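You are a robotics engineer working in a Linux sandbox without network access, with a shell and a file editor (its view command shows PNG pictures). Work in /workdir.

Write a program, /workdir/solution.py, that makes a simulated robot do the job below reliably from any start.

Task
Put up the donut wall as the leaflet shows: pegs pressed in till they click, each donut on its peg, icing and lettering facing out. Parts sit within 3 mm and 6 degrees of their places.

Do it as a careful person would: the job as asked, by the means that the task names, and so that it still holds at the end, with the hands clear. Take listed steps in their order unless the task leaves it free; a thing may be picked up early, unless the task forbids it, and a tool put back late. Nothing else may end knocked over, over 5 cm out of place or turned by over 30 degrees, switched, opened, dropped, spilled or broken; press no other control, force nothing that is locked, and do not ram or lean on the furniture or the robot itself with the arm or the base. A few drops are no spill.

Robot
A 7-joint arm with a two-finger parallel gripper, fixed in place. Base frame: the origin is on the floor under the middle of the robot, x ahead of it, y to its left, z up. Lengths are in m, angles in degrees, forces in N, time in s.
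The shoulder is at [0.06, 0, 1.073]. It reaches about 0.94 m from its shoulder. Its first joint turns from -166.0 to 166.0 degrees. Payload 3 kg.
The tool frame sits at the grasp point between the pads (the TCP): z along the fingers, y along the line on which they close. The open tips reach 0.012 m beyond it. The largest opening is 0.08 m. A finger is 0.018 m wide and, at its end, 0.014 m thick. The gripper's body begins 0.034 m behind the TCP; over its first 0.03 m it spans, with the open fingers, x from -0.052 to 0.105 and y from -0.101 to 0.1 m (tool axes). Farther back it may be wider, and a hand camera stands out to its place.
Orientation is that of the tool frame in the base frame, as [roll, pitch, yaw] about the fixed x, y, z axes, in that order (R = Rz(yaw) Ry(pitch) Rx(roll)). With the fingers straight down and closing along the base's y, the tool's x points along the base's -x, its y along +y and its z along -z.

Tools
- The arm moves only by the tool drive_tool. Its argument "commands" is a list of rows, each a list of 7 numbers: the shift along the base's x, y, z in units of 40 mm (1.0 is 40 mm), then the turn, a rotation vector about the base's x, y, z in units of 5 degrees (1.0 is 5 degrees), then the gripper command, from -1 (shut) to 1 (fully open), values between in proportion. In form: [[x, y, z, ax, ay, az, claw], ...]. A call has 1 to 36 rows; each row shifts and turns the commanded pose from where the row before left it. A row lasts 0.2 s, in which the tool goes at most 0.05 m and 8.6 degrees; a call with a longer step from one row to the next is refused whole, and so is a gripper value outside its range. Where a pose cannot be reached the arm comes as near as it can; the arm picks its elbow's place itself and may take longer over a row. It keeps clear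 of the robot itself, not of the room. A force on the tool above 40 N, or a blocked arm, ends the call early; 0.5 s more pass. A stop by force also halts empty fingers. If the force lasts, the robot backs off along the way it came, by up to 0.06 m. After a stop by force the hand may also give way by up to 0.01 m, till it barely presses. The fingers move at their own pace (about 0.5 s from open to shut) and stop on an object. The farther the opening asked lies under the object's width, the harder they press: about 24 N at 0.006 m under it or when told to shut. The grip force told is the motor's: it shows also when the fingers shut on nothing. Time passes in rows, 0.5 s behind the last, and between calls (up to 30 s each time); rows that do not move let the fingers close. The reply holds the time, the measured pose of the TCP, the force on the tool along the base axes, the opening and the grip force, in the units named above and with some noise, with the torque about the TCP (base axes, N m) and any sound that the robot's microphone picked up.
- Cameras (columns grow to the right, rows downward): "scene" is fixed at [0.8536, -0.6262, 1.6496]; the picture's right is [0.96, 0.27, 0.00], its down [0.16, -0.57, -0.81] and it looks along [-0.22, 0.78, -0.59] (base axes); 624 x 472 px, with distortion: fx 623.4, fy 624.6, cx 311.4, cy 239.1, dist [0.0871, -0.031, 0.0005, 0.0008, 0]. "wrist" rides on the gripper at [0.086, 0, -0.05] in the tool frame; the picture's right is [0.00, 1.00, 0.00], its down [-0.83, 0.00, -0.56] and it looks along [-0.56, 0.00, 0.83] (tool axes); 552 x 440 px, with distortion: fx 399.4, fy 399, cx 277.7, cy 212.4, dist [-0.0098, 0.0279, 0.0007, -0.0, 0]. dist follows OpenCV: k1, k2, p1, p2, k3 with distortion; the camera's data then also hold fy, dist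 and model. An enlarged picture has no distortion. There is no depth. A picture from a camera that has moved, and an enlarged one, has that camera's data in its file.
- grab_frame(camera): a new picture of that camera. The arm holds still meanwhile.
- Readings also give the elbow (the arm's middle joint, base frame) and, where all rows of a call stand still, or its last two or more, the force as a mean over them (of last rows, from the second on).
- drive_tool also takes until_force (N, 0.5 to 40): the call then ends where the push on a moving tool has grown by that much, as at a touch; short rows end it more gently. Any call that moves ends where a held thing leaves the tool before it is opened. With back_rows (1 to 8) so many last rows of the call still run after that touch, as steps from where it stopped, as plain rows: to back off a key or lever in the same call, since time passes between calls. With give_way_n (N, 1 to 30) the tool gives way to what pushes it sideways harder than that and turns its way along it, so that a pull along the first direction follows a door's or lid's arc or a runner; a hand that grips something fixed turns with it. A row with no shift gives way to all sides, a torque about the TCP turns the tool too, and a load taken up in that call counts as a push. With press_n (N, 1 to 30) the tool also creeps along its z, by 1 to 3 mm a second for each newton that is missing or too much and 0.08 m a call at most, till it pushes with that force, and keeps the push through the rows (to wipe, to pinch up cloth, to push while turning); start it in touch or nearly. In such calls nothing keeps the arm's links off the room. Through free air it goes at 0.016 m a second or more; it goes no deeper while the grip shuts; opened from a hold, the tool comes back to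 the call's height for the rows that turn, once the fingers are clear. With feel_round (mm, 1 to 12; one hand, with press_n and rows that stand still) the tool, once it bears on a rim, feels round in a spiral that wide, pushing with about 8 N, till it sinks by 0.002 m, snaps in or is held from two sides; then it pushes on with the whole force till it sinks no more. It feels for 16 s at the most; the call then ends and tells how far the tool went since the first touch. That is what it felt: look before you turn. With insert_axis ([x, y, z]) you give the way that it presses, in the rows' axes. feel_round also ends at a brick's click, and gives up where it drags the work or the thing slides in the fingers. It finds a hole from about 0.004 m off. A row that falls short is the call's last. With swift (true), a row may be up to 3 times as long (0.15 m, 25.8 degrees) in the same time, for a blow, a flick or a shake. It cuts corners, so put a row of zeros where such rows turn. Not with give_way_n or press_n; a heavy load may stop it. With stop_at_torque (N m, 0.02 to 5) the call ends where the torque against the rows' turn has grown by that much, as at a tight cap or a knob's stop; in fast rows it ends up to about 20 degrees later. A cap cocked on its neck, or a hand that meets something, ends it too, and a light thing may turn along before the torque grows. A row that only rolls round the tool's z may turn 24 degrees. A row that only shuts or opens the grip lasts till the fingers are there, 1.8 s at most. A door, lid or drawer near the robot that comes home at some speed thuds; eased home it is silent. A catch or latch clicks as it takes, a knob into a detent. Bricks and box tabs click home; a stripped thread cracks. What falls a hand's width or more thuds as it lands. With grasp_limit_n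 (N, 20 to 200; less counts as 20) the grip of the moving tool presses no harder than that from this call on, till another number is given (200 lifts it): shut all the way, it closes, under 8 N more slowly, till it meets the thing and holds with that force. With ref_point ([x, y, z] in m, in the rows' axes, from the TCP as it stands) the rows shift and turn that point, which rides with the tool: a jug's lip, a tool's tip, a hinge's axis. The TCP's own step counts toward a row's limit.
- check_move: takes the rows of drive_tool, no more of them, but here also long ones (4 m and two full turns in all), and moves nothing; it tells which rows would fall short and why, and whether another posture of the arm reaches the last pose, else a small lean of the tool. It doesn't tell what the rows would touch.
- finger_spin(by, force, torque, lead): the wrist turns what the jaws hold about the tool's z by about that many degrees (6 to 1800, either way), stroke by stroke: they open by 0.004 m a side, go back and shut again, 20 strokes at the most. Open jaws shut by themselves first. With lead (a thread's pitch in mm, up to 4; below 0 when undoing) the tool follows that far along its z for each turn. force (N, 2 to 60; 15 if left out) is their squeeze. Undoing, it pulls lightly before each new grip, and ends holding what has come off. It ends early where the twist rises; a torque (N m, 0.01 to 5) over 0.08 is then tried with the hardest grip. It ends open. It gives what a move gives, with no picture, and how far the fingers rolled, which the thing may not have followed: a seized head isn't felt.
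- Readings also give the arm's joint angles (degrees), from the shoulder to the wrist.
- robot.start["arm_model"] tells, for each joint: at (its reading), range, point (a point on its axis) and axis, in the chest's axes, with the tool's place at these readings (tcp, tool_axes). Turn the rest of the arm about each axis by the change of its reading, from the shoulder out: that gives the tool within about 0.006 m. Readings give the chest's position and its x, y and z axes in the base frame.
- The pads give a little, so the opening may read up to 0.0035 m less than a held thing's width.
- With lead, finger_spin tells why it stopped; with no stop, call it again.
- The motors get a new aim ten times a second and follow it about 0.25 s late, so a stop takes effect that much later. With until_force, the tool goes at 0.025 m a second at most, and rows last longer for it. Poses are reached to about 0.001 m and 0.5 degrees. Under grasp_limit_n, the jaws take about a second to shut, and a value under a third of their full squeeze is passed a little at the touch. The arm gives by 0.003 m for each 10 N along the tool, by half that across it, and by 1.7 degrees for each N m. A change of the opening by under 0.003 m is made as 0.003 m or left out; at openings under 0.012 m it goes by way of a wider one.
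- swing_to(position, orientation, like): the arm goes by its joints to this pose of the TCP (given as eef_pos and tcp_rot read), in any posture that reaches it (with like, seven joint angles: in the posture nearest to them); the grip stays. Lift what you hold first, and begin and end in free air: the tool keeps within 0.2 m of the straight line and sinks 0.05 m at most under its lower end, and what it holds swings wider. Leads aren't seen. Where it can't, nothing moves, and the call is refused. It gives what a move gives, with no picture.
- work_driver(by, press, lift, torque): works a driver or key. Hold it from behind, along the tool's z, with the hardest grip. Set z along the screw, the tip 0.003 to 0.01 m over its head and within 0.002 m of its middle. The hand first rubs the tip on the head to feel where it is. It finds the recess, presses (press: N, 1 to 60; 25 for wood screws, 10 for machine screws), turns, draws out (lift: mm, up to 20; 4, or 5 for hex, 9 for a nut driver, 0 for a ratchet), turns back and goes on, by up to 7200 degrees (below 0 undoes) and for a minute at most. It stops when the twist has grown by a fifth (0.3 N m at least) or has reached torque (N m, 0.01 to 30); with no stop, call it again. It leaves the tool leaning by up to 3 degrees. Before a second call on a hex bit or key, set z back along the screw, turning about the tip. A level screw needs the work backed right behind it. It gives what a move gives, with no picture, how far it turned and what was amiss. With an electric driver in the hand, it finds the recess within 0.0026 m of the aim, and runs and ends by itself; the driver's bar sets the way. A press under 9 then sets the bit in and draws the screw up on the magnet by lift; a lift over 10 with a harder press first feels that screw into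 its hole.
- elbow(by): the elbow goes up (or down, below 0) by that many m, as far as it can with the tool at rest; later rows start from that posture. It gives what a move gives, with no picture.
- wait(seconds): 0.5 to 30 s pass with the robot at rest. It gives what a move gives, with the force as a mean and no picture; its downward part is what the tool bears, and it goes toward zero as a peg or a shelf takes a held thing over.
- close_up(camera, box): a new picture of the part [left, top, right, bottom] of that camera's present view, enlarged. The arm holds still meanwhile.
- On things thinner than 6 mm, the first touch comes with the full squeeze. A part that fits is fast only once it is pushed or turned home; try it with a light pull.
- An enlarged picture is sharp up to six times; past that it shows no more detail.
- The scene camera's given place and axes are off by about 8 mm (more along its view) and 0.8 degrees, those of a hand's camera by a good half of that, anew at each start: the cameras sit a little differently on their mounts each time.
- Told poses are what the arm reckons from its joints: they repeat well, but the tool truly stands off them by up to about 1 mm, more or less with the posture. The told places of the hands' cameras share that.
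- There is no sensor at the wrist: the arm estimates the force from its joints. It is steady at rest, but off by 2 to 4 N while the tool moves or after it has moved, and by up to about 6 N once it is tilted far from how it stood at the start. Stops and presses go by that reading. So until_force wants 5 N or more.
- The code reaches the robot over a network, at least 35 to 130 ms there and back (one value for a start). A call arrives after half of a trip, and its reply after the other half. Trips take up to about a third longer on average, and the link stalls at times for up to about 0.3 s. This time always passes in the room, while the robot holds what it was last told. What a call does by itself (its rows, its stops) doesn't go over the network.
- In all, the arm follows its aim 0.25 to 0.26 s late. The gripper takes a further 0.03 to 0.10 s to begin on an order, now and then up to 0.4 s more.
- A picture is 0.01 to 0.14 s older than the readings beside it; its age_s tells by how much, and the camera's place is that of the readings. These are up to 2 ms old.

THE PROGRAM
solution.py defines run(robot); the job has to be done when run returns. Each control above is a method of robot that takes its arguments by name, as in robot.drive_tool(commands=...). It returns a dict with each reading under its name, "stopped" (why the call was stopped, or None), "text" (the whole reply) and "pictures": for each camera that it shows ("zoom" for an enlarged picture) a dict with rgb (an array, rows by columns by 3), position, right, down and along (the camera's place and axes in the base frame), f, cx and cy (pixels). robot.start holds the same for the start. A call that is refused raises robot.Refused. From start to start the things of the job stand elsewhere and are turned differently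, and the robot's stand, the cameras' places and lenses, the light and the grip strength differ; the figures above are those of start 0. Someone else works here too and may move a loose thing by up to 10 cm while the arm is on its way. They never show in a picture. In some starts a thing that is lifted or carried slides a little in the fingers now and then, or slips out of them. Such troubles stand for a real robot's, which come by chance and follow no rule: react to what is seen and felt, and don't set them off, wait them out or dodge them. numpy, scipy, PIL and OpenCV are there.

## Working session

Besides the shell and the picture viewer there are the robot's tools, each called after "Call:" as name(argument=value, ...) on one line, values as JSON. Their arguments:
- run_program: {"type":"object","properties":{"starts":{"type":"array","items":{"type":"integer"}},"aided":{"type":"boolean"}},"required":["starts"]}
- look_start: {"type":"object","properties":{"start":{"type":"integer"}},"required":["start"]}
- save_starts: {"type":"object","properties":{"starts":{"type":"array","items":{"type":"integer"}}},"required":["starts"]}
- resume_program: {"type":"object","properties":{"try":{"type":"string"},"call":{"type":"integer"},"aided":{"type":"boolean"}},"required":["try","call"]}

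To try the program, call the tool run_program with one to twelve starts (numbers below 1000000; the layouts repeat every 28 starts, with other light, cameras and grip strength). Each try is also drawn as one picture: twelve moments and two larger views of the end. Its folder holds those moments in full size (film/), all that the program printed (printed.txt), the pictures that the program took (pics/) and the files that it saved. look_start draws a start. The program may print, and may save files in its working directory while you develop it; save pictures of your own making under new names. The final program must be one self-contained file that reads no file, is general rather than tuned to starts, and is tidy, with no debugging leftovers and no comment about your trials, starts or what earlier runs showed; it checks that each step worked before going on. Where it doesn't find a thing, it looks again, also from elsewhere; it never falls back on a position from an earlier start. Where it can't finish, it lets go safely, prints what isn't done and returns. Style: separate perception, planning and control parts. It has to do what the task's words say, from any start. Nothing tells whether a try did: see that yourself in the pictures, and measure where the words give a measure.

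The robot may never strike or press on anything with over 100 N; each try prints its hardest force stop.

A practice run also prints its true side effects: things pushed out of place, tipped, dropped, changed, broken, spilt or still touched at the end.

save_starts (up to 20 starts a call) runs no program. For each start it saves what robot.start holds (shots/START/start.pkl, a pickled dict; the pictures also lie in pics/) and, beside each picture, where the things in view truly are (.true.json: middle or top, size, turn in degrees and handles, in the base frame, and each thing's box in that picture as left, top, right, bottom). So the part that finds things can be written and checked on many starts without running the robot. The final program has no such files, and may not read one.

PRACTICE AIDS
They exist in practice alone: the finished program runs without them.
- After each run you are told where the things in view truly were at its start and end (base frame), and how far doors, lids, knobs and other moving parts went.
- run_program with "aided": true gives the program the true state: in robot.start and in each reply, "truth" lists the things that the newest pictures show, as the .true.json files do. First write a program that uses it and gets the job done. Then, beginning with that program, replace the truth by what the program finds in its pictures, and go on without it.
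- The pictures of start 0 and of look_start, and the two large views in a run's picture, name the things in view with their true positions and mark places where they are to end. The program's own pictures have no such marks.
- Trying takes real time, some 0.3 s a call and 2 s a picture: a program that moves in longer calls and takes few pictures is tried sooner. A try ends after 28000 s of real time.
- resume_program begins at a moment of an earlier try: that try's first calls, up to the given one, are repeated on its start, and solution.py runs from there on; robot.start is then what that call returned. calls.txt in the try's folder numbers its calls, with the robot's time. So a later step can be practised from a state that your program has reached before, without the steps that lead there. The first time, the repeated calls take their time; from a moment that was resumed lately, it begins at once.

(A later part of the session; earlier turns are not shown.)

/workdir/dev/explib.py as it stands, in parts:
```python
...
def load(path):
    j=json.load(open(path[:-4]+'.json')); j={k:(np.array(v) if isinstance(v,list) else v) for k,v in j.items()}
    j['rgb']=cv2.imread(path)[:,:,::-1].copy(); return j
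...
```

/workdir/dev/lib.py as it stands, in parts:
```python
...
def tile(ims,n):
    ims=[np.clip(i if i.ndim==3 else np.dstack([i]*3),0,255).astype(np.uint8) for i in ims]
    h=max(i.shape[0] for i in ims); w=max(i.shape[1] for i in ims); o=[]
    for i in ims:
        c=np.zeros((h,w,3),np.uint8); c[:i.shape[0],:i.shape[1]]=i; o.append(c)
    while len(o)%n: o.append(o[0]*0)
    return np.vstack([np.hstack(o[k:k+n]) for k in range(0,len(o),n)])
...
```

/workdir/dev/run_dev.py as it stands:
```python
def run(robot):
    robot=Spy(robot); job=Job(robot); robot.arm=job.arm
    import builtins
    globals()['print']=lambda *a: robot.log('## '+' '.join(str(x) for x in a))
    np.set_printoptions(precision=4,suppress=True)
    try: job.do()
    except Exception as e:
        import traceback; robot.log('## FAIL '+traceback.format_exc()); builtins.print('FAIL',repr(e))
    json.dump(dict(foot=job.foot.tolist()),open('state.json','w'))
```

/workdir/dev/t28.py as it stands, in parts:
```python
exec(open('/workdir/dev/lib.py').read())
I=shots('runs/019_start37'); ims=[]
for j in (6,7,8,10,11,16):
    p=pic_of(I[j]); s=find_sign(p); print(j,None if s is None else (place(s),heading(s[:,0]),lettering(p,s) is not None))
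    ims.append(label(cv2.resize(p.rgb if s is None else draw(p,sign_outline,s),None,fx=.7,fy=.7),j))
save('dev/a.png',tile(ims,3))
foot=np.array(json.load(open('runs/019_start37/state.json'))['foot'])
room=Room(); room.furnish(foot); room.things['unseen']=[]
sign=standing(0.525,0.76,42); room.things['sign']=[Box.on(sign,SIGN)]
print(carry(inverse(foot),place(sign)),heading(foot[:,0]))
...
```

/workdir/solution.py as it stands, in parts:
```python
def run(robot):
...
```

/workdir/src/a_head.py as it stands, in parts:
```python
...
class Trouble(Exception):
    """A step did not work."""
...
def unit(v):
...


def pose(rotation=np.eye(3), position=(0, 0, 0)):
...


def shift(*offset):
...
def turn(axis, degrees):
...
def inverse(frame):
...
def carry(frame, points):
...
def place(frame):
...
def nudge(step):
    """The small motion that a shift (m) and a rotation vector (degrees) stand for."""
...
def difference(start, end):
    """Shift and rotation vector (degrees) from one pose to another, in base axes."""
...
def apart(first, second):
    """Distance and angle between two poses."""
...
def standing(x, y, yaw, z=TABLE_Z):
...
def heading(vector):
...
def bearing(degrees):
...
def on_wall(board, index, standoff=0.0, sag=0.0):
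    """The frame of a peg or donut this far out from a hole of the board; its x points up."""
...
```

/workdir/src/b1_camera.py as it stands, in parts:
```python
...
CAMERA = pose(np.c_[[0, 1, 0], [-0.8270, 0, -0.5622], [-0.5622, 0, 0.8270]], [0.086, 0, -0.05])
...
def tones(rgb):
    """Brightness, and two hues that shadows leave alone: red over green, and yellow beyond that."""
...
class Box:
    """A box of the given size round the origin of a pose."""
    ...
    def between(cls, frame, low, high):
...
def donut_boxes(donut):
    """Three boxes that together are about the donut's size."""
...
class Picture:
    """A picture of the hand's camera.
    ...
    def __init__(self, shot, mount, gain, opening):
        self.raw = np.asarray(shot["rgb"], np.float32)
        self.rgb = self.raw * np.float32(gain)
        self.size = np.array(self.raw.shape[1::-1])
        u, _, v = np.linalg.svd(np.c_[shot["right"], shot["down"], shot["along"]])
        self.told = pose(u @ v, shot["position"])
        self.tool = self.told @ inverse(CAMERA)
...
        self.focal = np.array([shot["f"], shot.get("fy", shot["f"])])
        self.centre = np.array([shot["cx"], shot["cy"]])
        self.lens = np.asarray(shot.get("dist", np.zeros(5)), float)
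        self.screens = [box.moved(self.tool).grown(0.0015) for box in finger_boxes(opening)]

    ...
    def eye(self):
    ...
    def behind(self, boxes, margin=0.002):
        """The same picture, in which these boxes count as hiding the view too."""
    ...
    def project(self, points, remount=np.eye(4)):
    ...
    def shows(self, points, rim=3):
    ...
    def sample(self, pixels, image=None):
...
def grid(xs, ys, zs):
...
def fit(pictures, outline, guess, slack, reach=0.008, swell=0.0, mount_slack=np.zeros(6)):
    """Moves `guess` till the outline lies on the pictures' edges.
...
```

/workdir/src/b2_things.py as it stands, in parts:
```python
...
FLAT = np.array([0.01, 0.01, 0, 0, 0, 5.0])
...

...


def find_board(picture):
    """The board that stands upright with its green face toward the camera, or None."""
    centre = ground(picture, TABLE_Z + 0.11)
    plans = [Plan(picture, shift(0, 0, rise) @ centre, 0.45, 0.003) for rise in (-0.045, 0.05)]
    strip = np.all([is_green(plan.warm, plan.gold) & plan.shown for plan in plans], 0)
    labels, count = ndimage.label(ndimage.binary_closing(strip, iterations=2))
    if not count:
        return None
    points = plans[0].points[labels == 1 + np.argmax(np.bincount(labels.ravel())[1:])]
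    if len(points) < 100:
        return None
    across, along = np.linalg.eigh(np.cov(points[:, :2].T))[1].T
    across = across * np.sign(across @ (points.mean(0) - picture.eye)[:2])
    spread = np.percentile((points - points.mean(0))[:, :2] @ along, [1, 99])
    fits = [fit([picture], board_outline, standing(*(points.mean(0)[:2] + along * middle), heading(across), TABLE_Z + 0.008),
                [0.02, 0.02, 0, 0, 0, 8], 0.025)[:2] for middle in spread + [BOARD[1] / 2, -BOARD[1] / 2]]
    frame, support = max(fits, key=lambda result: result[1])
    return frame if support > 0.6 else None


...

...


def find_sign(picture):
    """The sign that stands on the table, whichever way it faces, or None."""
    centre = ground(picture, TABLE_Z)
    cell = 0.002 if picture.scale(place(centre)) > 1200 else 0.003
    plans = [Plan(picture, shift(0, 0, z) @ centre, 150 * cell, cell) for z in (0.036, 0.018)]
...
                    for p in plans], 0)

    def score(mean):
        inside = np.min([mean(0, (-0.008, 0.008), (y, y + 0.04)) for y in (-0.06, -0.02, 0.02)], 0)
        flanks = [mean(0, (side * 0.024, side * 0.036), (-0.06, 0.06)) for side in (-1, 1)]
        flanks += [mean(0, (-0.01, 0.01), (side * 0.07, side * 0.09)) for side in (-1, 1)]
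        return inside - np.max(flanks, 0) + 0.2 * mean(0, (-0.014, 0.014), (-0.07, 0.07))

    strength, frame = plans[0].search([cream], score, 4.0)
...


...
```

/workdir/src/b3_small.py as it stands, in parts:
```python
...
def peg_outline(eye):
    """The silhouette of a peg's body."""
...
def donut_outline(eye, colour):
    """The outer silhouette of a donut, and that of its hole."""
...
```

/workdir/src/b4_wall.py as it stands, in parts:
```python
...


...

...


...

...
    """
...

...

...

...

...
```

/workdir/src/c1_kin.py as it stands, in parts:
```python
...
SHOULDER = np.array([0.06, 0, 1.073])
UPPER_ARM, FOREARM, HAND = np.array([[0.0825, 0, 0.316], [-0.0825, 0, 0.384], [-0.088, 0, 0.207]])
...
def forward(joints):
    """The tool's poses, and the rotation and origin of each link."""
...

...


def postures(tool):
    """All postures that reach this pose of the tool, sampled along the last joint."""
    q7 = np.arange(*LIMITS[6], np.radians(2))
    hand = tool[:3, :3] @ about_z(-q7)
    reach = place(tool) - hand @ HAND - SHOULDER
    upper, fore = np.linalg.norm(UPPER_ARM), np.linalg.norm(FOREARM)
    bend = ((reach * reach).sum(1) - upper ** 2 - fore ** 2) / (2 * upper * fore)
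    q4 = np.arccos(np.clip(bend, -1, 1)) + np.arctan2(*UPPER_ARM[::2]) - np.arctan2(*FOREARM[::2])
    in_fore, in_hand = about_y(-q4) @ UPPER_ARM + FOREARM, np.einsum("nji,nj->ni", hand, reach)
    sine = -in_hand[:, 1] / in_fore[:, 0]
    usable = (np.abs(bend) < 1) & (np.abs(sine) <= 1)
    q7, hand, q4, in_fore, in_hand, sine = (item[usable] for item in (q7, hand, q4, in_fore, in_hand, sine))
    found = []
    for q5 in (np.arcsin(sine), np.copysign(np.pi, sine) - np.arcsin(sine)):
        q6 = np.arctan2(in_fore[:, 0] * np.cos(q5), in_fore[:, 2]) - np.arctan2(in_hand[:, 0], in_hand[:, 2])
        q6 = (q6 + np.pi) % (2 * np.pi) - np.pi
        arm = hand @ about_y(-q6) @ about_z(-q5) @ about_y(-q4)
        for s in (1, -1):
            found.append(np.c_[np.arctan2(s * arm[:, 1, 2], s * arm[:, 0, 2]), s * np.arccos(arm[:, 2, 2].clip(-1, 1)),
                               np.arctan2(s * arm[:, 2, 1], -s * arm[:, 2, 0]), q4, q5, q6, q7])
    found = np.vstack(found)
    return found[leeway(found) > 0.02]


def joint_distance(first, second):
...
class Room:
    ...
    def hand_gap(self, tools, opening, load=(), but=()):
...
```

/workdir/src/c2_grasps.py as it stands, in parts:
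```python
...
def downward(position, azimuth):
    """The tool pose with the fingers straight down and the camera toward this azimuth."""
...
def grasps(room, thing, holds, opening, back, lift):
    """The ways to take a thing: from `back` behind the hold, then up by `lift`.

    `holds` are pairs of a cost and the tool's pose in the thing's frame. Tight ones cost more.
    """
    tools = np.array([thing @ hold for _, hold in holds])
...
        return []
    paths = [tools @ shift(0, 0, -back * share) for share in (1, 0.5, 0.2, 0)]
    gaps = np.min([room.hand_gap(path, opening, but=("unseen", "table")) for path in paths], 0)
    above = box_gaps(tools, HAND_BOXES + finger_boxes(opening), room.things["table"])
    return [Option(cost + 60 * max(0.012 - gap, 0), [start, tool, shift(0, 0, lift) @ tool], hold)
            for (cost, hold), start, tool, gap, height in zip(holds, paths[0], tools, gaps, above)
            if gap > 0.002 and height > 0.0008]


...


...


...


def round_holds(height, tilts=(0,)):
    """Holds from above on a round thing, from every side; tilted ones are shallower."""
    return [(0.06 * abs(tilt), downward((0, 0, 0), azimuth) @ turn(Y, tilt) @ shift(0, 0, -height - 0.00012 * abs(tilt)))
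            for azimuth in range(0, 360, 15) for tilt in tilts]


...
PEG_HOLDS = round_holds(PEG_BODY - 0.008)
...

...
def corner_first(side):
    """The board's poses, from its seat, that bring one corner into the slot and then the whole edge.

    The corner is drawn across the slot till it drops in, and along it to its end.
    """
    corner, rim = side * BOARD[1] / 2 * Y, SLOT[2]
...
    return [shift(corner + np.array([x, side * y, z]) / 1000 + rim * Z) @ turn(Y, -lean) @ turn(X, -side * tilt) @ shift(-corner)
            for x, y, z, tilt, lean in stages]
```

```bash
cd /workdir && cat >> src/b4_wall.py <<'E'


def fit_hung_donut(pictures, board, index):
    """The donut on this peg, or None."""
    others = [box for other in range(len(HOLES)) if other != index
              for box in donut_boxes(on_wall(board, other, DONUT_STANDOFF, DONUT_SAG))]
    tip = Box.between(on_wall(board, index), (-PEG_RADIUS, -PEG_RADIUS, 0.024), (PEG_RADIUS, PEG_RADIUS, PEG_BODY))
    donut, support, _ = fit([picture.behind(others + [tip], 0.001) for picture in pictures],
                            lambda eye: donut_outline(eye, ICINGS[index]), on_wall(board, index, DONUT_STANDOFF, DONUT_SAG),
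                            [0.001, 0.001, 0.006, 6, 3, 0], 0.009, swell=1.0)
    return donut if support > 0.45 else None


def fit_hung_peg(pictures, board, index):
    """The peg that sticks out of its donut, or None."""
    def tip_outline(eye):
        samples = peg_outline(eye)
        return samples[samples[:, 0, 2] > 0.026]

    peg, support, _ = fit(pictures, tip_outline, on_wall(board, index), [0, 0, 0.002, 3, 3, 0], 0.005, swell=1.0)
    return peg if support > 0.4 else None


# ------------------------------------------------------------------------------------------------
# Perception: the donut in the hand
# ------------------------------------------------------------------------------------------------
def sprinkles(picture):
    hues = np.dstack(tones(cv2.GaussianBlur(picture.rgb, (0, 0), 1.5))[1:])
    return hues - cv2.GaussianBlur(hues, (0, 0), 7)


def slid(first, second, hold):
    """How the donut has moved in the fingers between two pictures, in its own frame; None if it is gone.

    Its sprinkles are matched; it can shift between the pads, and turn about the line that joins them.
    """
    out = np.tile([bearing(angle) for angle in range(0, 360, 3)], (4, 1))
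    radius, height = np.repeat([[0.024, 0.0235, 0.018, 0.013], [0, 0.005, 0.0095, 0.007]], 120, 1)[:, :, None]
    spots, normals = radius * out + height * Z, unit((radius - 0.018) * out + height * Z)

    def in_room(picture, step):
        squashed = spots * (1, picture.opening / (2 * DONUT_RADIUS), 1)
        return carry(picture.tool @ inverse(hold) @ nudge([step[0], 0, step[1], 0, step[2], 0]), squashed)

    facing = (normals * unit(carry(hold, place(CAMERA)) - spots)).sum(1) > 0.35
    spots = spots[facing & first.shows(in_room(first, np.zeros(3)), rim=8)]
    wanted, pattern = unit(first.sample(first.project(in_room(first, np.zeros(3))), sprinkles(first)).ravel()), sprinkles(second)

    def likeness(step):
        found = second.sample(second.project(in_room(second, step)), pattern).ravel()
        return unit(found) @ wanted - 0.001 * np.sum((step / (0.002, 0.002, 4)) ** 2)

    best = np.zeros(3)
    for size, count in ((1, 6), (0.4, 2), (0.15, 2)):
        best = max(best + size * grid(*[np.arange(-count, count + 1)] * 3) * (0.0012, 0.0012, 4), key=likeness)
    print("slid", (best * (1000, 1000, 1)).round(1), round(likeness(best), 2))  # DEV
    return nudge([best[0], 0, best[1], 0, best[2], 0]) if likeness(best) > 0.45 else None
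E
python - <<'E'
import re
s=open('src/b1_camera.py').read()
s=s.replace("        self.mount = mount\n        self.focal","        self.mount, self.opening = mount, opening\n        self.focal")
open('src/b1_camera.py','w').write(s)

s=open('src/b2_things.py').read()
s=s.replace('''    cream = np.all([((p.gold > 3) & (p.gold < 20) & (p.warm < 11) & (p.light > 14) | p.glare) & p.shown for p in plans], 0)
''','''    cream = np.all([ndimage.binary_fill_holes((p.gold > 3) & (p.gold < 20) & (p.warm < 11) & (p.light > 14) | p.glare) & p.shown
                    for p in plans], 0)
''')
s=s.replace('''    if strength < 0.5:
        return None
    frame, support, _ = fit([picture], sign_outline, standing(*place(frame)[:2], heading(frame[:, 0])), FLAT, 0.012)
    return frame if support > 0.6 else None
''','''    return fit_sign(picture, standing(*place(frame)[:2], heading(frame[:, 0]))) if strength > 0.4 else None
''')
s=s.replace('''def find_sign(picture):''','''def fit_sign(picture, guess, slack=FLAT):
    sign, support, _ = fit([picture], sign_outline, guess, slack, 0.012)
    return sign if support > 0.6 else None


def find_sign(picture):''')
s=s.replace('''def find_board(picture):''','''def fit_board(picture, guess):
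    """The board that stands in any way near the guess, or None."""
    board, support, _ = fit([picture], board_outline, guess, [0.008, 0.012, 0.008, 4, 2, 3], 0.025)
    return board if support > 0.6 else None


def find_board(picture):''')
open('src/b2_things.py','w').write(s)

s=open('src/c1_kin.py').read()
s=s.replace('''def postures(tool):''','''def within_reach(tools):
    """Whether the arm is long enough for these poses of the tool."""
    flange = tools[:, :3, 3] - HAND[2] * tools[:, :3, 2] - SHOULDER
    along, across = (flange * tools[:, :3, 2]).sum(1), np.linalg.norm(np.cross(flange, tools[:, :3, 2]), axis=1)
    return np.hypot(along, across + HAND[0]) < np.linalg.norm(UPPER_ARM) + np.linalg.norm(FOREARM) - 0.002


def postures(tool):''')
open('src/c1_kin.py','w').write(s)

s=open('src/c2_grasps.py').read()
s=s.replace('''    tools = np.array([thing @ hold for _, hold in holds])
''','''    tools = np.array([thing @ hold for _, hold in holds])
    holds, tools = list(itertools.compress(holds, within_reach(tools))), tools[within_reach(tools)]
    if not holds:
        return []
''')
a=s.index('def edge_holds'); b=s.index('def round_holds')
s=s[:a]+'''def edge_holds(heights, offsets, tilts, skews=(0,), rolls=(0,)):
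    """Holds from above on a thing that is thin along its x: off its middle, tilted in its plane, askew to it."""
    return [(12 * abs(offset) + 0.03 * abs(tilt) + 0.02 * abs(skew) + 0.04 * abs(roll) + 60 * (height - heights[0]),
             downward((0, offset, height), side + skew) @ turn(Y, tilt) @ turn(X, roll))
            for height, offset, side, tilt, skew, roll in itertools.product(heights, offsets, (90, -90), tilts, skews, rolls)]


def pinched(thing, tool):
    """The pose that a light thing, thin along its x, takes when the fingers shut on it."""
    axis = np.cross(thing[:3, 0] * np.sign(thing[:3, 0] @ tool[:3, 1]), tool[:3, 1])
    return shift(place(tool)) @ turn(unit(axis), np.degrees(np.arcsin(np.linalg.norm(axis)))) @ shift(-place(tool)) @ thing


def either_way(*values):
    return (0, *values, *(-value for value in values))


'''+s[b:]
a=s.index('BOARD_HOLDS ='); b=s.index('PEG_HOLDS =')
s=s[:a]+'''BOARD_HOLDS = edge_holds((0.190, 0.194), (0,), either_way(8, 16, 24))
SIGN_HOLDS = edge_holds((0.033, 0.037), either_way(0.02), either_way(10, 20, 30))
SIGN_FETCHES = edge_holds((0.030, 0.037), either_way(0.017, 0.034, 0.048), (-20, 0, 20, 28, 35, 42), either_way(20, 32),
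                          either_way(12, 21, 28))
'''+s[b:]
s=s.replace("DONUT_HOLDS = round_holds(0.004, (0, 12, -12, 24, -24, 36, -36, 48))","DONUT_HOLDS = round_holds(0.004, (*either_way(12, 24, 36), 48))")
s=s.replace('''    stages = [(-4, -6, 14, 4, 3), (-4, -6, -3, 4, 3), (5, -6, -3.5, 4, 3), (0, -6, -5, 4, 0), (0, -6, -10, 4, 0),
              (0, 3, -10, 4, 0), (0, 3, -11, 0, 0), (0, 1, -17, 0, 0)]''','''    stages = [(-4, -14, 14, 5, 3), (-4, -14, -3, 5, 3), (5, -14, -3.5, 5, 3), (0, -14, -5, 5, 0), (0, -14, -10, 5, 0),
              (0, 4, -10, 5, 0), (0, 4, -11, 0, 0), (0, 1, -17, 0, 0)]''')
open('src/c2_grasps.py','w').write(s)
E
cat > src/d1_arm.py <<'E'


# ------------------------------------------------------------------------------------------------
# Control: the arm
# ------------------------------------------------------------------------------------------------
class Dropped(Trouble):
    """The held thing has left the fingers."""


# What the hand carries: its boxes and the direction to keep up, in the tool frame; a check that it
# is still there; and the tool's pose at which it was taken.
Load = collections.namedtuple("Load", "boxes up present origin", defaults=((), None, None, None))


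class Arm:
    """Moves the robot and keeps track of its commanded pose, its grip and what it has heard."""

    def __init__(self, robot, room):
        self.robot, self.room = robot, room
        self.reading = robot.start
        self.aim = self.tool
        self.width, self.load = 0.08, Load()
        self.mount, self.gain = np.eye(4), np.ones(3)
        self.clicked = False
        self.random = np.random.default_rng(0)

    @property
    def tool(self):
        rotation = Rotation.from_euler("xyz", self.reading["tcp_rot"], degrees=True)
        return pose(rotation.as_matrix(), self.reading["eef_pos"])

    @property
    def joints(self):
        return np.radians(self.reading["joint angles"])

    @property
    def opening(self):
        return self.reading["opening"]

    @property
    def squeeze(self):
        return self.reading["grip_force"]

    @property
    def alarmed(self):
        """Whether the last call was cut short since the grip went slack."""
        return "left the tool" in (self.reading["stopped"] or "")

    def _note(self, reading):
        self.reading = reading
        self.clicked |= any("heard" in line and ("snap" in line or "click" in line) for line in reading["text"].splitlines())
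        if reading["stopped"]:
            self.aim = self.tool
        if self.load.present and (self.alarmed or self.opening < 0.005 or self.squeeze < 0.4) and not self.load.present():
            self.load = Load()
            raise Dropped("it slipped out of the fingers")

    def _drive(self, steps, **options):
        """Runs rows of (shift, rotation vector). Returns whether all of them ran."""
        claw = float(np.clip(self.width / 0.04 - 1, -1, 1))
        rows = [[*map(float, way / 0.04), *map(float, twist / 5), claw] for way, twist in steps]
        for first in range(0, len(rows), 36):
            self._note(self.robot.drive_tool(commands=rows[first:first + 36], **options))
            if self.reading["stopped"]:
                return False
        return True

    def toward(self, goal, speed=0.15, **options):
        """Moves the commanded pose in a straight line to the goal. Returns whether it got there."""
        for _ in range(4):
            way, twist = difference(self.aim, goal)
            rows = max(np.linalg.norm(way) / (0.2 * speed), np.linalg.norm(twist) / min(7.0, 60 * speed))
            shares = np.ones(1 + int(rows)) if rows < 2 else np.r_[0.3, 0.7, np.ones(int(rows)), 0.6, 0.2]
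            self.aim = goal
            if self._drive([(way * share, twist * share) for share in shares / shares.sum()], **options):
                return True
            if not self.alarmed:
                break
        return False

    def move(self, goal, speed=0.15):
        """A move through free air, which has to arrive."""
        self.toward(goal, speed)
        distance, angle = apart(self.tool, goal)
        if distance > 0.008 or angle > 4:
            self.aim = self.tool
            raise Trouble("the arm did not get to where it was sent")

    def arrive(self, goal, speed=0.08, point=(0, 0, 0)):
        """A move through free air that brings this point of the tool exactly to its place."""
        self.move(goal, speed)
        for _ in range(2):
            miss = carry(goal, point) - carry(self.tool, point)
            if np.linalg.norm(miss) < 0.0007:
                break
            self.toward(shift(0.7 * miss) @ self.aim, speed)
        if apart(self.aim, self.tool)[0] > 0.002:
            self.aim = self.tool

    def press(self, newtons, axis, feel=None):
        """Pushes along the axis, if asked feeling round for a hole first."""
        options = {"feel_round": feel} if feel else {}
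        self._drive([(np.zeros(3), np.zeros(3))] * 10, press_n=newtons, insert_axis=list(map(float, axis)), **options)
        self.aim = self.tool

    def grip(self, width):
        self.width = width
        self._drive([(np.zeros(3), np.zeros(3))])

    def rest(self, seconds):
        self._note(self.robot.wait(seconds=seconds))

    def _swing(self, joints, splits=2):
        tool = forward(joints)[0]
        with warnings.catch_warnings():
            warnings.simplefilter("ignore")
            angles = Rotation.from_matrix(tool[:3, :3]).as_euler("xyz", degrees=True)
        try:
            reading = self.robot.swing_to(position=place(tool).tolist(), orientation=angles.tolist(),
                                          like=np.degrees(joints).tolist())
        except self.robot.Refused:
            return splits > 0 and self._swing((self.joints + joints) / 2, splits - 1) and self._swing(joints, splits - 1)
        self.aim = tool
        self._note(reading)
        return not reading["stopped"]

    def get_clear(self):
        """Draws the hand back along its fingers, or lifts it, if it is close to something."""
        tools = [self.tool, self.tool @ shift(0, 0, -0.06), shift(0, 0, 0.06) @ self.tool]
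        here, back, up = self.room.hand_gap(tools, self.opening, self.load.boxes, but=["unseen"])
        if here < 0.008 and max(back, up) > here:
            self.toward(tools[1] if back > min(up, 0.008) else tools[2], 0.05, until_force=15)

    def travel(self, goal):
        """Goes to a posture by a route that keeps clear of the room."""
        for margin in (0.035, 0.025, 0.025, 0.025, 0.015, 0.015):
            route = self.room.route(self.joints, goal, (self.opening, self.load.boxes, self.load.up), margin, self.random)
            if route is None:
                self.get_clear()
                continue
            stops = [self.joints]
            for node in route:
                stops += list(np.linspace(stops[-1], node, 2 + int(joint_distance(stops[-1], node) / 1.3))[1:])
            if all(self._swing(stop) for stop in stops[1:]):
                return
        raise Trouble("found no way for the arm")

    def look(self):
        picture = Picture(self.robot.grab_frame(camera="wrist")["pictures"]["wrist"], self.mount, self.gain, self.opening)
        return picture
E
python - <<'E'
s=open('/workdir/src/d1_arm.py').read()
s=s.replace('''        picture = Picture(self.robot.grab_frame(camera="wrist")["pictures"]["wrist"], self.mount, self.gain, self.opening)
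        return picture
''','''        return Picture(self.robot.grab_frame(camera="wrist")["pictures"]["wrist"], self.mount, self.gain, self.opening)
''')
open('/workdir/src/d1_arm.py','w').write(s)
E
python dev/t28.py 2>&1 | head -8
```

```text
6 (array([0.5259, 0.7596, 0.74  ]), np.float64(41.838408254262816), True)
7 (array([0.5253, 0.7591, 0.74  ]), np.float64(42.20452156594597), True)
8 (array([0.5258, 0.7593, 0.74  ]), np.float64(41.785492161668614), True)
10 (array([0.5257, 0.7591, 0.74  ]), np.float64(42.12452646821536), True)
11 (array([0.5256, 0.7591, 0.74  ]), np.float64(41.84096191523652), True)
16 (array([0.5257, 0.7594, 0.74  ]), np.float64(41.932111834874405), True)
[0.1332 0.1822 0.    ] 44.89605343426993
before 19 18 [np.float64(3.3), np.float64(3.4), np.float64(3.2), np.float64(3.1), np.float64(3.6), np.float64(3.6), np.float64(3.6), np.float64(3.5), np.float64(3.2), np.float64(3.7), np.float64(3.6), np.float64(3.6), np.float64(3.9), np.float64(3.8), np.float64(3.8), np.float64(3.7), np.float64(3.4), np.float64(4.0)]
```

```bash
cd /workdir && ls && wc -l src/*.py dev/*.py && cat mk.sh && cat src/a_head.py
```

```text
dev
mk.sh
pics
runs
shots
solution.py
src
start0
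   118 src/a_head.py
   314 src/b1_camera.py
   134 src/b2_things.py
   137 src/b3_small.py
    86 src/b4_wall.py
   255 src/c1_kin.py
    96 src/c2_grasps.py
   149 src/d1_arm.py
   538 src/d2_job.py
    30 dev/data.py
    29 dev/dbg.py
    20 dev/e1.py
    30 dev/e2.py
    20 dev/e3.py
    18 dev/e4.py
    17 dev/e5.py
    30 dev/e6.py
    18 dev/e7.py
    20 dev/e8.py
    17 dev/e9.py
    88 dev/explib.py
    57 dev/g1.py
    11 dev/grid.py
    11 dev/inhand.py
    61 dev/kin.py
    10 dev/lay.py
    29 dev/lib.py
    21 dev/mont.py
    11 dev/notes.py
     9 dev/run_dev.py
     8 dev/show.py
    25 dev/t1.py
    19 dev/t10.py
    13 dev/t11.py
     8 dev/t12.py
    10 dev/t13.py
    16 dev/t14.py
    13 dev/t15.py
    21 dev/t16.py
     9 dev/t17.py
    18 dev/t18.py
    19 dev/t19.py
     9 dev/t2.py
    11 dev/t20.py
    14 dev/t21.py
    23 dev/t22.py
    10 dev/t23.py
    15 dev/t24.py
    17 dev/t25.py
     9 dev/t26.py
    15 dev/t27.py
    14 dev/t28.py
    19 dev/t29.py
     8 dev/t3.py
    25 dev/t30.py
    19 dev/t31.py
    14 dev/t32.py
    20 dev/t33.py
     8 dev/t34.py
    22 dev/t35.py
    22 dev/t36.py
    12 dev/t37.py
    17 dev/t38.py
    28 dev/t39.py
    24 dev/t4.py
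    16 dev/t40.py
    20 dev/t5.py
     7 dev/t6.py
    16 dev/t7.py
    10 dev/t8.py
    15 dev/t9.py
    21 dev/vis.py
    18 dev/x1.py
  3061 total
cd /workdir; cat src/a_*.py src/b*.py src/c*.py src/d*.py dev/dbg.py dev/run_dev.py > solution.py; python -c "exec(open('solution.py').read())"
"""Puts up the donut wall: board into the foot, sign on its tab, six pegs, six donuts.

Poses are 4 x 4 matrices in the base frame; lengths are in m and angles in degrees, but for the
planner's joint vectors, which are in radians. The frames of the foot, the board and the sign have
their origin in the middle of the underside, x away from the onlooker, y to the left and z up.
A peg's frame lies in its shoulder and a donut's in its middle, with z out of the wall.
"""
import collections
import copy
import itertools
import warnings

import cv2
import numpy as np
from scipy import ndimage
from scipy.spatial.transform import Rotation

# ------------------------------------------------------------------------------------------------
# The kit and the leaflet's plan
# ------------------------------------------------------------------------------------------------
TABLE_Z = 0.74
FOOT = np.array([0.140, 0.290, 0.032])
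SLOT = np.array([0.0128, 0.261, 0.024])
SLOT_X = -0.004
BOARD = np.array([0.012, 0.260, 0.200])
TAB = np.array([0.010, 0.060, 0.016])
BOARD_HOLDER = np.array([0.080, 0.120, 0.035])
SIGN = np.array([0.020, 0.130, 0.042])
PEG_RADIUS, PEG_BODY, PEG_TENON = 0.006, 0.042, 0.009
PEG_HOLDER = np.array([0.084, 0.136, 0.016])
PEG_PITCH = 0.048
DONUT_RADIUS, DONUT_HOLE, DONUT_HEIGHT = 0.027, 0.0087, 0.020
DONUT_STANDOFF, DONUT_SAG = 0.0165, 0.0027
HOLE_RADIUS = 0.00425
HOLES = [(y, z) for z in (0.158, 0.082) for y in (0.085, 0.0, -0.085)]
ICINGS = ["pink", "brown", "white", "white", "pink", "brown"]

X, Y, Z = np.eye(3)


class Trouble(Exception):
    """A step did not work."""


# ------------------------------------------------------------------------------------------------
# Geometry
# ------------------------------------------------------------------------------------------------
def unit(v):
    return v / np.maximum(np.linalg.norm(v, axis=-1, keepdims=True), 1e-12)


def pose(rotation=np.eye(3), position=(0, 0, 0)):
    result = np.eye(4)
    result[:3, :3], result[:3, 3] = rotation, position
    return result


def shift(*offset):
    return pose(position=offset if len(offset) == 3 else offset[0])


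def turn(axis, degrees):
    return pose(cv2.Rodrigues(np.radians(degrees) * np.asarray(axis, float))[0])


def inverse(frame):
    return pose(frame[:3, :3].T, -frame[:3, :3].T @ frame[:3, 3])


def carry(frame, points):
    return np.asarray(points) @ frame[:3, :3].T + frame[:3, 3]


def place(frame):
    return frame[:3, 3]


def nudge(step):
    """The small motion that a shift (m) and a rotation vector (degrees) stand for."""
    return pose(cv2.Rodrigues(np.radians(np.asarray(step[3:6], float)))[0], step[:3])


def difference(start, end):
    """Shift and rotation vector (degrees) from one pose to another, in base axes."""
    rotation = Rotation.from_matrix(end[:3, :3] @ start[:3, :3].T)
    return place(end) - place(start), rotation.as_rotvec(degrees=True)


def apart(first, second):
    """Distance and angle between two poses."""
    return tuple(np.linalg.norm(part) for part in difference(first, second))


def standing(x, y, yaw, z=TABLE_Z):
    return shift(x, y, z) @ turn(Z, yaw)


def heading(vector):
    return np.degrees(np.arctan2(vector[1], vector[0]))


def bearing(degrees):
    return np.array([np.cos(np.radians(degrees)), np.sin(np.radians(degrees)), 0.0])


def along_axis(axis, position):
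    """A pose whose z is the given axis."""
    axis = unit(axis)
    side = unit(np.cross(axis, X if abs(axis[0]) < 0.9 else Y))
    return pose(np.c_[np.cross(side, axis), side, axis], position)


def on_wall(board, index, standoff=0.0, sag=0.0):
    """The frame of a peg or donut this far out from a hole of the board; its x points up."""
    y, z = HOLES[index]
    return board @ pose(np.c_[Z, Y, -X], (-BOARD[0] / 2 - standoff, y, z - sag))
```

```bash
cd /workdir && cat src/b1_camera.py
```

```text
# ------------------------------------------------------------------------------------------------
# Perception: pictures and the fitting of outlines
# ------------------------------------------------------------------------------------------------
CAMERA = pose(np.c_[[0, 1, 0], [-0.8270, 0, -0.5622], [-0.5622, 0, 0.8270]], [0.086, 0, -0.05])
LIGHT, WARM, GOLD = np.eye(3)
HUES = np.float32([[100, -100, 0], [-100, 200, -100]])


def tones(rgb):
    """Brightness, and two hues that shadows leave alone: red over green, and yellow beyond that."""
    return 0.5 * rgb.mean(-1), *np.moveaxis(np.log(rgb + 6) @ HUES.T, -1, 0)


class Box:
    """A box of the given size round the origin of a pose."""

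    def __init__(self, frame, size):
        self.frame, self.half = frame, np.asarray(size, float) / 2

    @classmethod
    def between(cls, frame, low, high):
        low, high = np.minimum(low, high), np.maximum(low, high)
        return cls(frame @ shift((low + high) / 2), high - low)

    @classmethod
    def on(cls, frame, size):
        """The box that stands on the origin of the pose."""
        return cls(frame @ shift(0, 0, size[2] / 2), size)

    def moved(self, frame):
        return Box(frame @ self.frame, 2 * self.half)

    def grown(self, margin):
        return Box(self.frame, 2 * (self.half + margin))

    def holds(self, point, margin=0.0):
        return bool((np.abs(carry(inverse(self.frame), point)) < self.half + margin).all())

    def hides(self, eye, points):
        start = carry(inverse(self.frame), eye)
        way = carry(inverse(self.frame), points) - start
        way = np.where(np.abs(way) < 1e-9, 1e-9, way)
        first, second = (-self.half - start) / way, (self.half - start) / way
        enter, leave = np.minimum(first, second).max(-1), np.maximum(first, second).min(-1)
        return (enter < leave) & (enter < 1) & (leave > 0)


def finger_boxes(opening):
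    """The two fingers in the tool frame."""
    steps = [(0.0105, 0.0145, -0.010, 0.012), (0.0105, 0.021, -0.022, -0.010), (0.012, 0.027, -0.036, -0.022)]
    return [Box.between(np.eye(4), (-x, side * opening / 2, back), (x, side * (opening / 2 + y), front))
            for side in (-1, 1) for x, y, back, front in steps]


def board_boxes(board):
    return [Box.on(board, BOARD), Box.on(board @ shift(0, 0, BOARD[2]), TAB)]


def peg_box(peg):
    return Box.between(peg, (-PEG_RADIUS, -PEG_RADIUS, -PEG_TENON), (PEG_RADIUS, PEG_RADIUS, PEG_BODY))


def donut_boxes(donut):
    """Three boxes that together are about the donut's size."""
    return [Box(donut @ turn(Z, angle), (2 * DONUT_RADIUS, 1.15 * DONUT_RADIUS, DONUT_HEIGHT)) for angle in (0, 60, 120)]


class Picture:
    """A picture of the hand's camera.

    `mount` is how the camera truly sits off its told place, and `gain` undoes its colour cast.
    """

    def __init__(self, shot, mount, gain, opening):
        self.raw = np.asarray(shot["rgb"], np.float32)
        self.rgb = self.raw * np.float32(gain)
        self.size = np.array(self.raw.shape[1::-1])
        u, _, v = np.linalg.svd(np.c_[shot["right"], shot["down"], shot["along"]])
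        self.told = pose(u @ v, shot["position"])
        self.tool = self.told @ inverse(CAMERA)
        self.mount, self.opening = mount, opening
        self.focal = np.array([shot["f"], shot.get("fy", shot["f"])])
        self.centre = np.array([shot["cx"], shot["cy"]])
        self.lens = np.asarray(shot.get("dist", np.zeros(5)), float)
        self.screens = [box.moved(self.tool).grown(0.0015) for box in finger_boxes(opening)]

    @property
    def frame(self):
        return self.told @ self.mount

    @property
    def eye(self):
        return place(self.frame)

    def behind(self, boxes, margin=0.002):
        """The same picture, in which these boxes count as hiding the view too."""
        other = copy.copy(self)
        other.screens = self.screens + [box.grown(margin) for box in boxes]
        return other

    def _distort(self, flat):
        k1, k2, p1, p2, k3 = self.lens
        x, y = flat[..., 0], flat[..., 1]
        r2 = np.minimum(x * x + y * y, 2.0)
        gain = 1 + r2 * (k1 + r2 * (k2 + r2 * k3))
        return np.stack([x * gain + 2 * p1 * x * y + p2 * (r2 + 2 * x * x),
                         y * gain + 2 * p2 * x * y + p1 * (r2 + 2 * y * y)], -1)

    def project(self, points, remount=np.eye(4)):
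        seen = carry(inverse(self.frame @ remount), points)
        flat = np.clip(seen[..., :2] / np.maximum(seen[..., 2:], 1e-4), -5, 5)
        return self._distort(flat) * self.focal + self.centre

    def rays(self, pixels):
        flat = target = (np.asarray(pixels, float) - self.centre) / self.focal
        for _ in range(4):
            flat = flat + target - self._distort(flat)
        return unit(np.concatenate([flat, np.ones_like(flat[..., :1])], -1)) @ self.frame[:3, :3].T

    def at_height(self, pixels, z):
        rays = self.rays(pixels)
        return self.eye + rays * (z - self.eye[2]) / np.minimum(rays[..., 2:], -1e-3)

    def shows(self, points, rim=3):
        pixels = self.project(points)
        shown = ((pixels > rim) & (pixels < self.size - 1 - rim)).all(-1)
        for box in self.screens:
            shown &= ~box.hides(self.eye, points)
        return shown

    def sample(self, pixels, image=None):
        pixels = np.asarray(pixels, np.float32)
        grid = pixels.reshape(pixels.shape[0], -1, 2)
        values = cv2.remap(self.rgb if image is None else image, grid, None, cv2.INTER_LINEAR,
                           borderMode=cv2.BORDER_REPLICATE)
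        return values.reshape(pixels.shape[:-1] + values.shape[2:])

    def tones_at(self, points):
        """Brightness and the two hues at those of the points that the picture shows."""
        points = np.reshape(points, (-1, 3))
        return tones(self.sample(self.project(points), cv2.GaussianBlur(self.rgb, (0, 0), 0.7))[self.shows(points)])

    def scale(self, point):
        """Pixels to the metre at this point."""
        return self.focal[0] / max(carry(inverse(self.frame), point)[2], 0.02)


class Plan:
    """A picture redrawn on the xy plane of a pose: rows run along its x, columns along its y."""

    def __init__(self, picture, frame, radius, cell):
        self.frame, self.cell, self.middle = frame, cell, int(radius / cell)
        ticks = np.arange(-self.middle, self.middle + 1) * cell
        points = carry(frame, np.stack(np.meshgrid(ticks, ticks, [0.0], indexing="ij"), -1)[:, :, 0])
        pixels, blur = picture.project(points), max(0.4 * cell * picture.scale(place(frame)), 0.6)
        self.light, self.warm, self.gold = tones(picture.sample(pixels, cv2.GaussianBlur(picture.rgb, (0, 0), blur)))
        self.glare = picture.sample(pixels, picture.raw).max(-1) > 250
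        self.points, self.shown = points, picture.shows(points)

    def search(self, layers, score, step):
        """The best score and pose of a pattern that repeats after half a turn.

        `score` gets a function mean(layer, x, y) over the ranges x and y of the pattern; the last
        layer is the share that the picture shows.
        """
        stack = np.dstack([layer * self.shown for layer in layers] + [self.shown]).astype(np.float32)
        size, pad, best = stack.shape[0], int(0.2 / self.cell), (-np.inf, None)
        for angle in np.arange(0, 180, step):
            spin = cv2.getRotationMatrix2D((self.middle, self.middle), -angle, 1)
            sums = cv2.integral(np.pad(cv2.warpAffine(stack, spin, (size, size)), ((pad, pad), (pad, pad), (0, 0))),
                                sdepth=cv2.CV_32F).transpose(2, 0, 1).copy()

            def mean(layer, x, y):
                r0, c0 = (int(round(pad + 0.5 + low / self.cell)) for low in (min(x), min(y)))
                r1, c1 = (int(round(pad + 0.5 + high / self.cell)) for high in (max(x), max(y)))
                corner = [sums[layer, r:r + size, c:c + size] for r in (r0, r1) for c in (c0, c1)]
                return (corner[0] - corner[1] - corner[2] + corner[3]) / ((r1 - r0) * (c1 - c0))

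            scores = score(mean)
            row, column = np.unravel_index(np.argmax(scores), scores.shape)
            if scores[row, column] > best[0]:
                offset = shift((row - self.middle) * self.cell, (column - self.middle) * self.cell, 0)
                best = scores[row, column], self.frame @ turn(Z, angle) @ offset
        return best


def edge(start, end, inward, tint=None, spacing=0.006):
    """Sample points of a straight edge. Inward of it lies more of the colour `tint`; None: any change."""
    start, end = np.asarray(start, float), np.asarray(end, float)
    count = max(2, int(np.linalg.norm(end - start) / spacing))
    points = start + np.outer((np.arange(count) + 1) / (count + 1), end - start)
    return curve(points, end - start, inward, tint)


def curve(points, tangents, inward, tint=None):
    parts = [points, unit(np.asarray(tangents, float)), inward, np.zeros(3) if tint is None else tint]
    return np.stack(np.broadcast_arrays(*parts), 1)


def part_outline(outline, frame, eye):
    """The edge samples of a part that has this pose in the thing."""
    samples = outline(carry(inverse(frame), eye))
    samples[:, :3] = samples[:, :3] @ frame[:3, :3].T
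    samples[:, 0] += place(frame)
    return samples


def polygon(corners, tint=None, spacing=0.006):
    corners = np.asarray(corners, float)
    ends = np.roll(corners, -1, 0)
    return np.concatenate([edge(a, b, unit(corners.mean(0) - (a + b) / 2), tint, spacing)
                           for a, b in zip(corners, ends)])


def rectangle(size, z, x=0.0):
    return [(x + i * size[0] / 2, j * size[1] / 2, z) for i, j in ((-1, -1), (1, -1), (1, 1), (-1, 1))]


def grid(xs, ys, zs):
    return np.stack(np.meshgrid(xs, ys, zs, indexing="ij"), -1).reshape(-1, 3)


def box_outline(size, eye, tint, spacing=0.004):
    """The silhouette of a box that stands on the origin."""
    half, middle, edges = size / 2, Z * size[2] / 2, []
    for (i, j), a, b in itertools.product(itertools.permutations(range(3), 2), (-1, 1), (-1, 1)):
        if a * (eye - middle)[i] > half[i] and b * (eye - middle)[j] <= half[j]:
            first, second, third = np.eye(3)[[i, j, 3 - i - j]]
            centre = middle + (a * first + b * second) * half
            edges.append(edge(centre - third * half, centre + third * half, -a * first - b * second, tint, spacing))
    return np.concatenate(edges)


def trace(picture, samples, frame, reach):
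    """Finds each sample's edge within `reach` of where it should be.

    Gives the samples in view, where their edges lie in the picture, the normals and the contrast.
    """
    samples = samples[picture.shows(carry(frame, samples[:, 0]), rim=5)]
    if not len(samples):
        return np.zeros((0, 3)), np.zeros((0, 2)), np.zeros((0, 2)), np.zeros(0)
    points, tangents, inward, tint = samples.transpose(1, 0, 2)
    pixels = picture.project(carry(frame, points))
    along = unit(picture.project(carry(frame, points + 1e-4 * tangents)) - pixels)
    normal = along[:, ::-1] * (1, -1)
    normal *= np.sign(((picture.project(carry(frame, points + 1e-4 * inward)) - pixels) * normal).sum(1))[:, None]
    span = max(2.0, max(reach, 0.0012) * picture.scale(carry(frame, points.mean(0))))
    offsets = np.arange(-int(2 * span) - 6, int(2 * span) + 7) / 2
    grid = (pixels[:, None, None] + offsets[:, None, None] * normal[:, None, None]
            + np.arange(-2, 3)[:, None] * along[:, None, None])
    profile = picture.sample(grid).mean(2)
    slope = 2 * ndimage.gaussian_filter1d(profile, 1.6, axis=1, order=1, mode="nearest")
    level = 6 + ndimage.gaussian_filter1d(profile, 8, axis=1, mode="nearest")
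    slope = np.dstack([0.5 * slope.mean(-1), slope / level @ HUES.T])
    contrast = np.where(tint.any(1)[:, None], np.einsum("nkc,nc->nk", slope, tint), np.linalg.norm(slope, axis=2))
    peak = (contrast >= np.roll(contrast, 1, 1)) & (contrast >= np.roll(contrast, -1, 1)) & (np.abs(offsets) <= span)
    index = np.argmax(np.where(peak, contrast * np.exp(-0.7 * (offsets / span) ** 2), -1), 1).clip(1, len(offsets) - 2)
    rows = np.arange(len(index))
    before, top, after = (contrast[rows, index + k] for k in (-1, 0, 1))
    offset = offsets[index] + np.clip(0.25 * (after - before) / np.maximum(2 * top - before - after, 1e-6), -0.5, 0.5)
    return points, pixels + offset[:, None] * normal, normal, np.where(peak[rows, index], np.maximum(top, 0), 0)


def settle(residuals, step, slack, weight, spread, rounds=4):
    """Robust least squares in which each unknown is also drawn to zero according to its slack."""
    free = np.flatnonzero(slack)
    for _ in range(rounds):
        misses = residuals(step)
        slopes = np.stack([(residuals(step + 1e-3 * slack * (np.arange(len(step)) == k)) - misses) / 1e-3
                           for k in free], 1)
        weighted = slopes.T * weight / (spread ** 2 + misses ** 2)
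        step = step.copy()
        step[free] -= slack[free] * np.linalg.solve(weighted @ slopes + np.eye(len(free)),
                                                    weighted @ misses + step[free] / slack[free])
    return step


def fit(pictures, outline, guess, slack, reach=0.008, swell=0.0, mount_slack=np.zeros(6)):
    """Moves `guess` till the outline lies on the pictures' edges.

    `outline` gives the edge samples seen from an eye in the thing's frame. `slack` tells how far
    the pose may be off along and about its own axes, and `swell` by how many pixels blur may make
    the thing look larger or smaller. Returns the pose, the share of the outline that was found,
    and the change of the camera's mount.
    """
    slack, step, support = np.r_[slack, mount_slack, swell], np.zeros(13), 0.0
    mounts = [picture.mount for picture in pictures]
    for span in reach * np.array([1, 0.7, 0.45, 0.25, 0.12, 0.06]):
        frame, marks = guess @ nudge(step[:6]), []
        for picture, mount in zip(pictures, mounts):
            picture.mount = mount @ nudge(step[6:12])
            marks.append(trace(picture, outline(carry(inverse(frame), picture.eye)), frame, span))
            picture.mount = mount

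        def residuals(trial):
            moved, remount = guess @ nudge(trial[:6]), nudge(trial[6:12])
            return trial[12] + np.concatenate([((picture.project(carry(moved, points), remount) - found) * normal).sum(1)
                                               for picture, (points, found, normal, _) in zip(pictures, marks)])

        contrast = np.concatenate([mark[3] for mark in marks])
        if len(contrast) < 8:
            return guess, 0.0, np.eye(4)
        weight = contrast ** 2 / (contrast ** 2 + 2.0 ** 2)
        scale = pictures[0].scale(place(frame))
        step = settle(residuals, step, slack, weight, max(0.4, 0.2 * span * scale))
        support = np.mean((np.abs(residuals(step)) < max(1.0, 0.0006 * scale)) & (contrast > 1.0))
    return guess @ nudge(step[:6]), support, nudge(step[6:12])


def ground(picture, z):
    """The level pose at this height in the middle of the picture."""
    return shift(picture.at_height(picture.centre, z))
```

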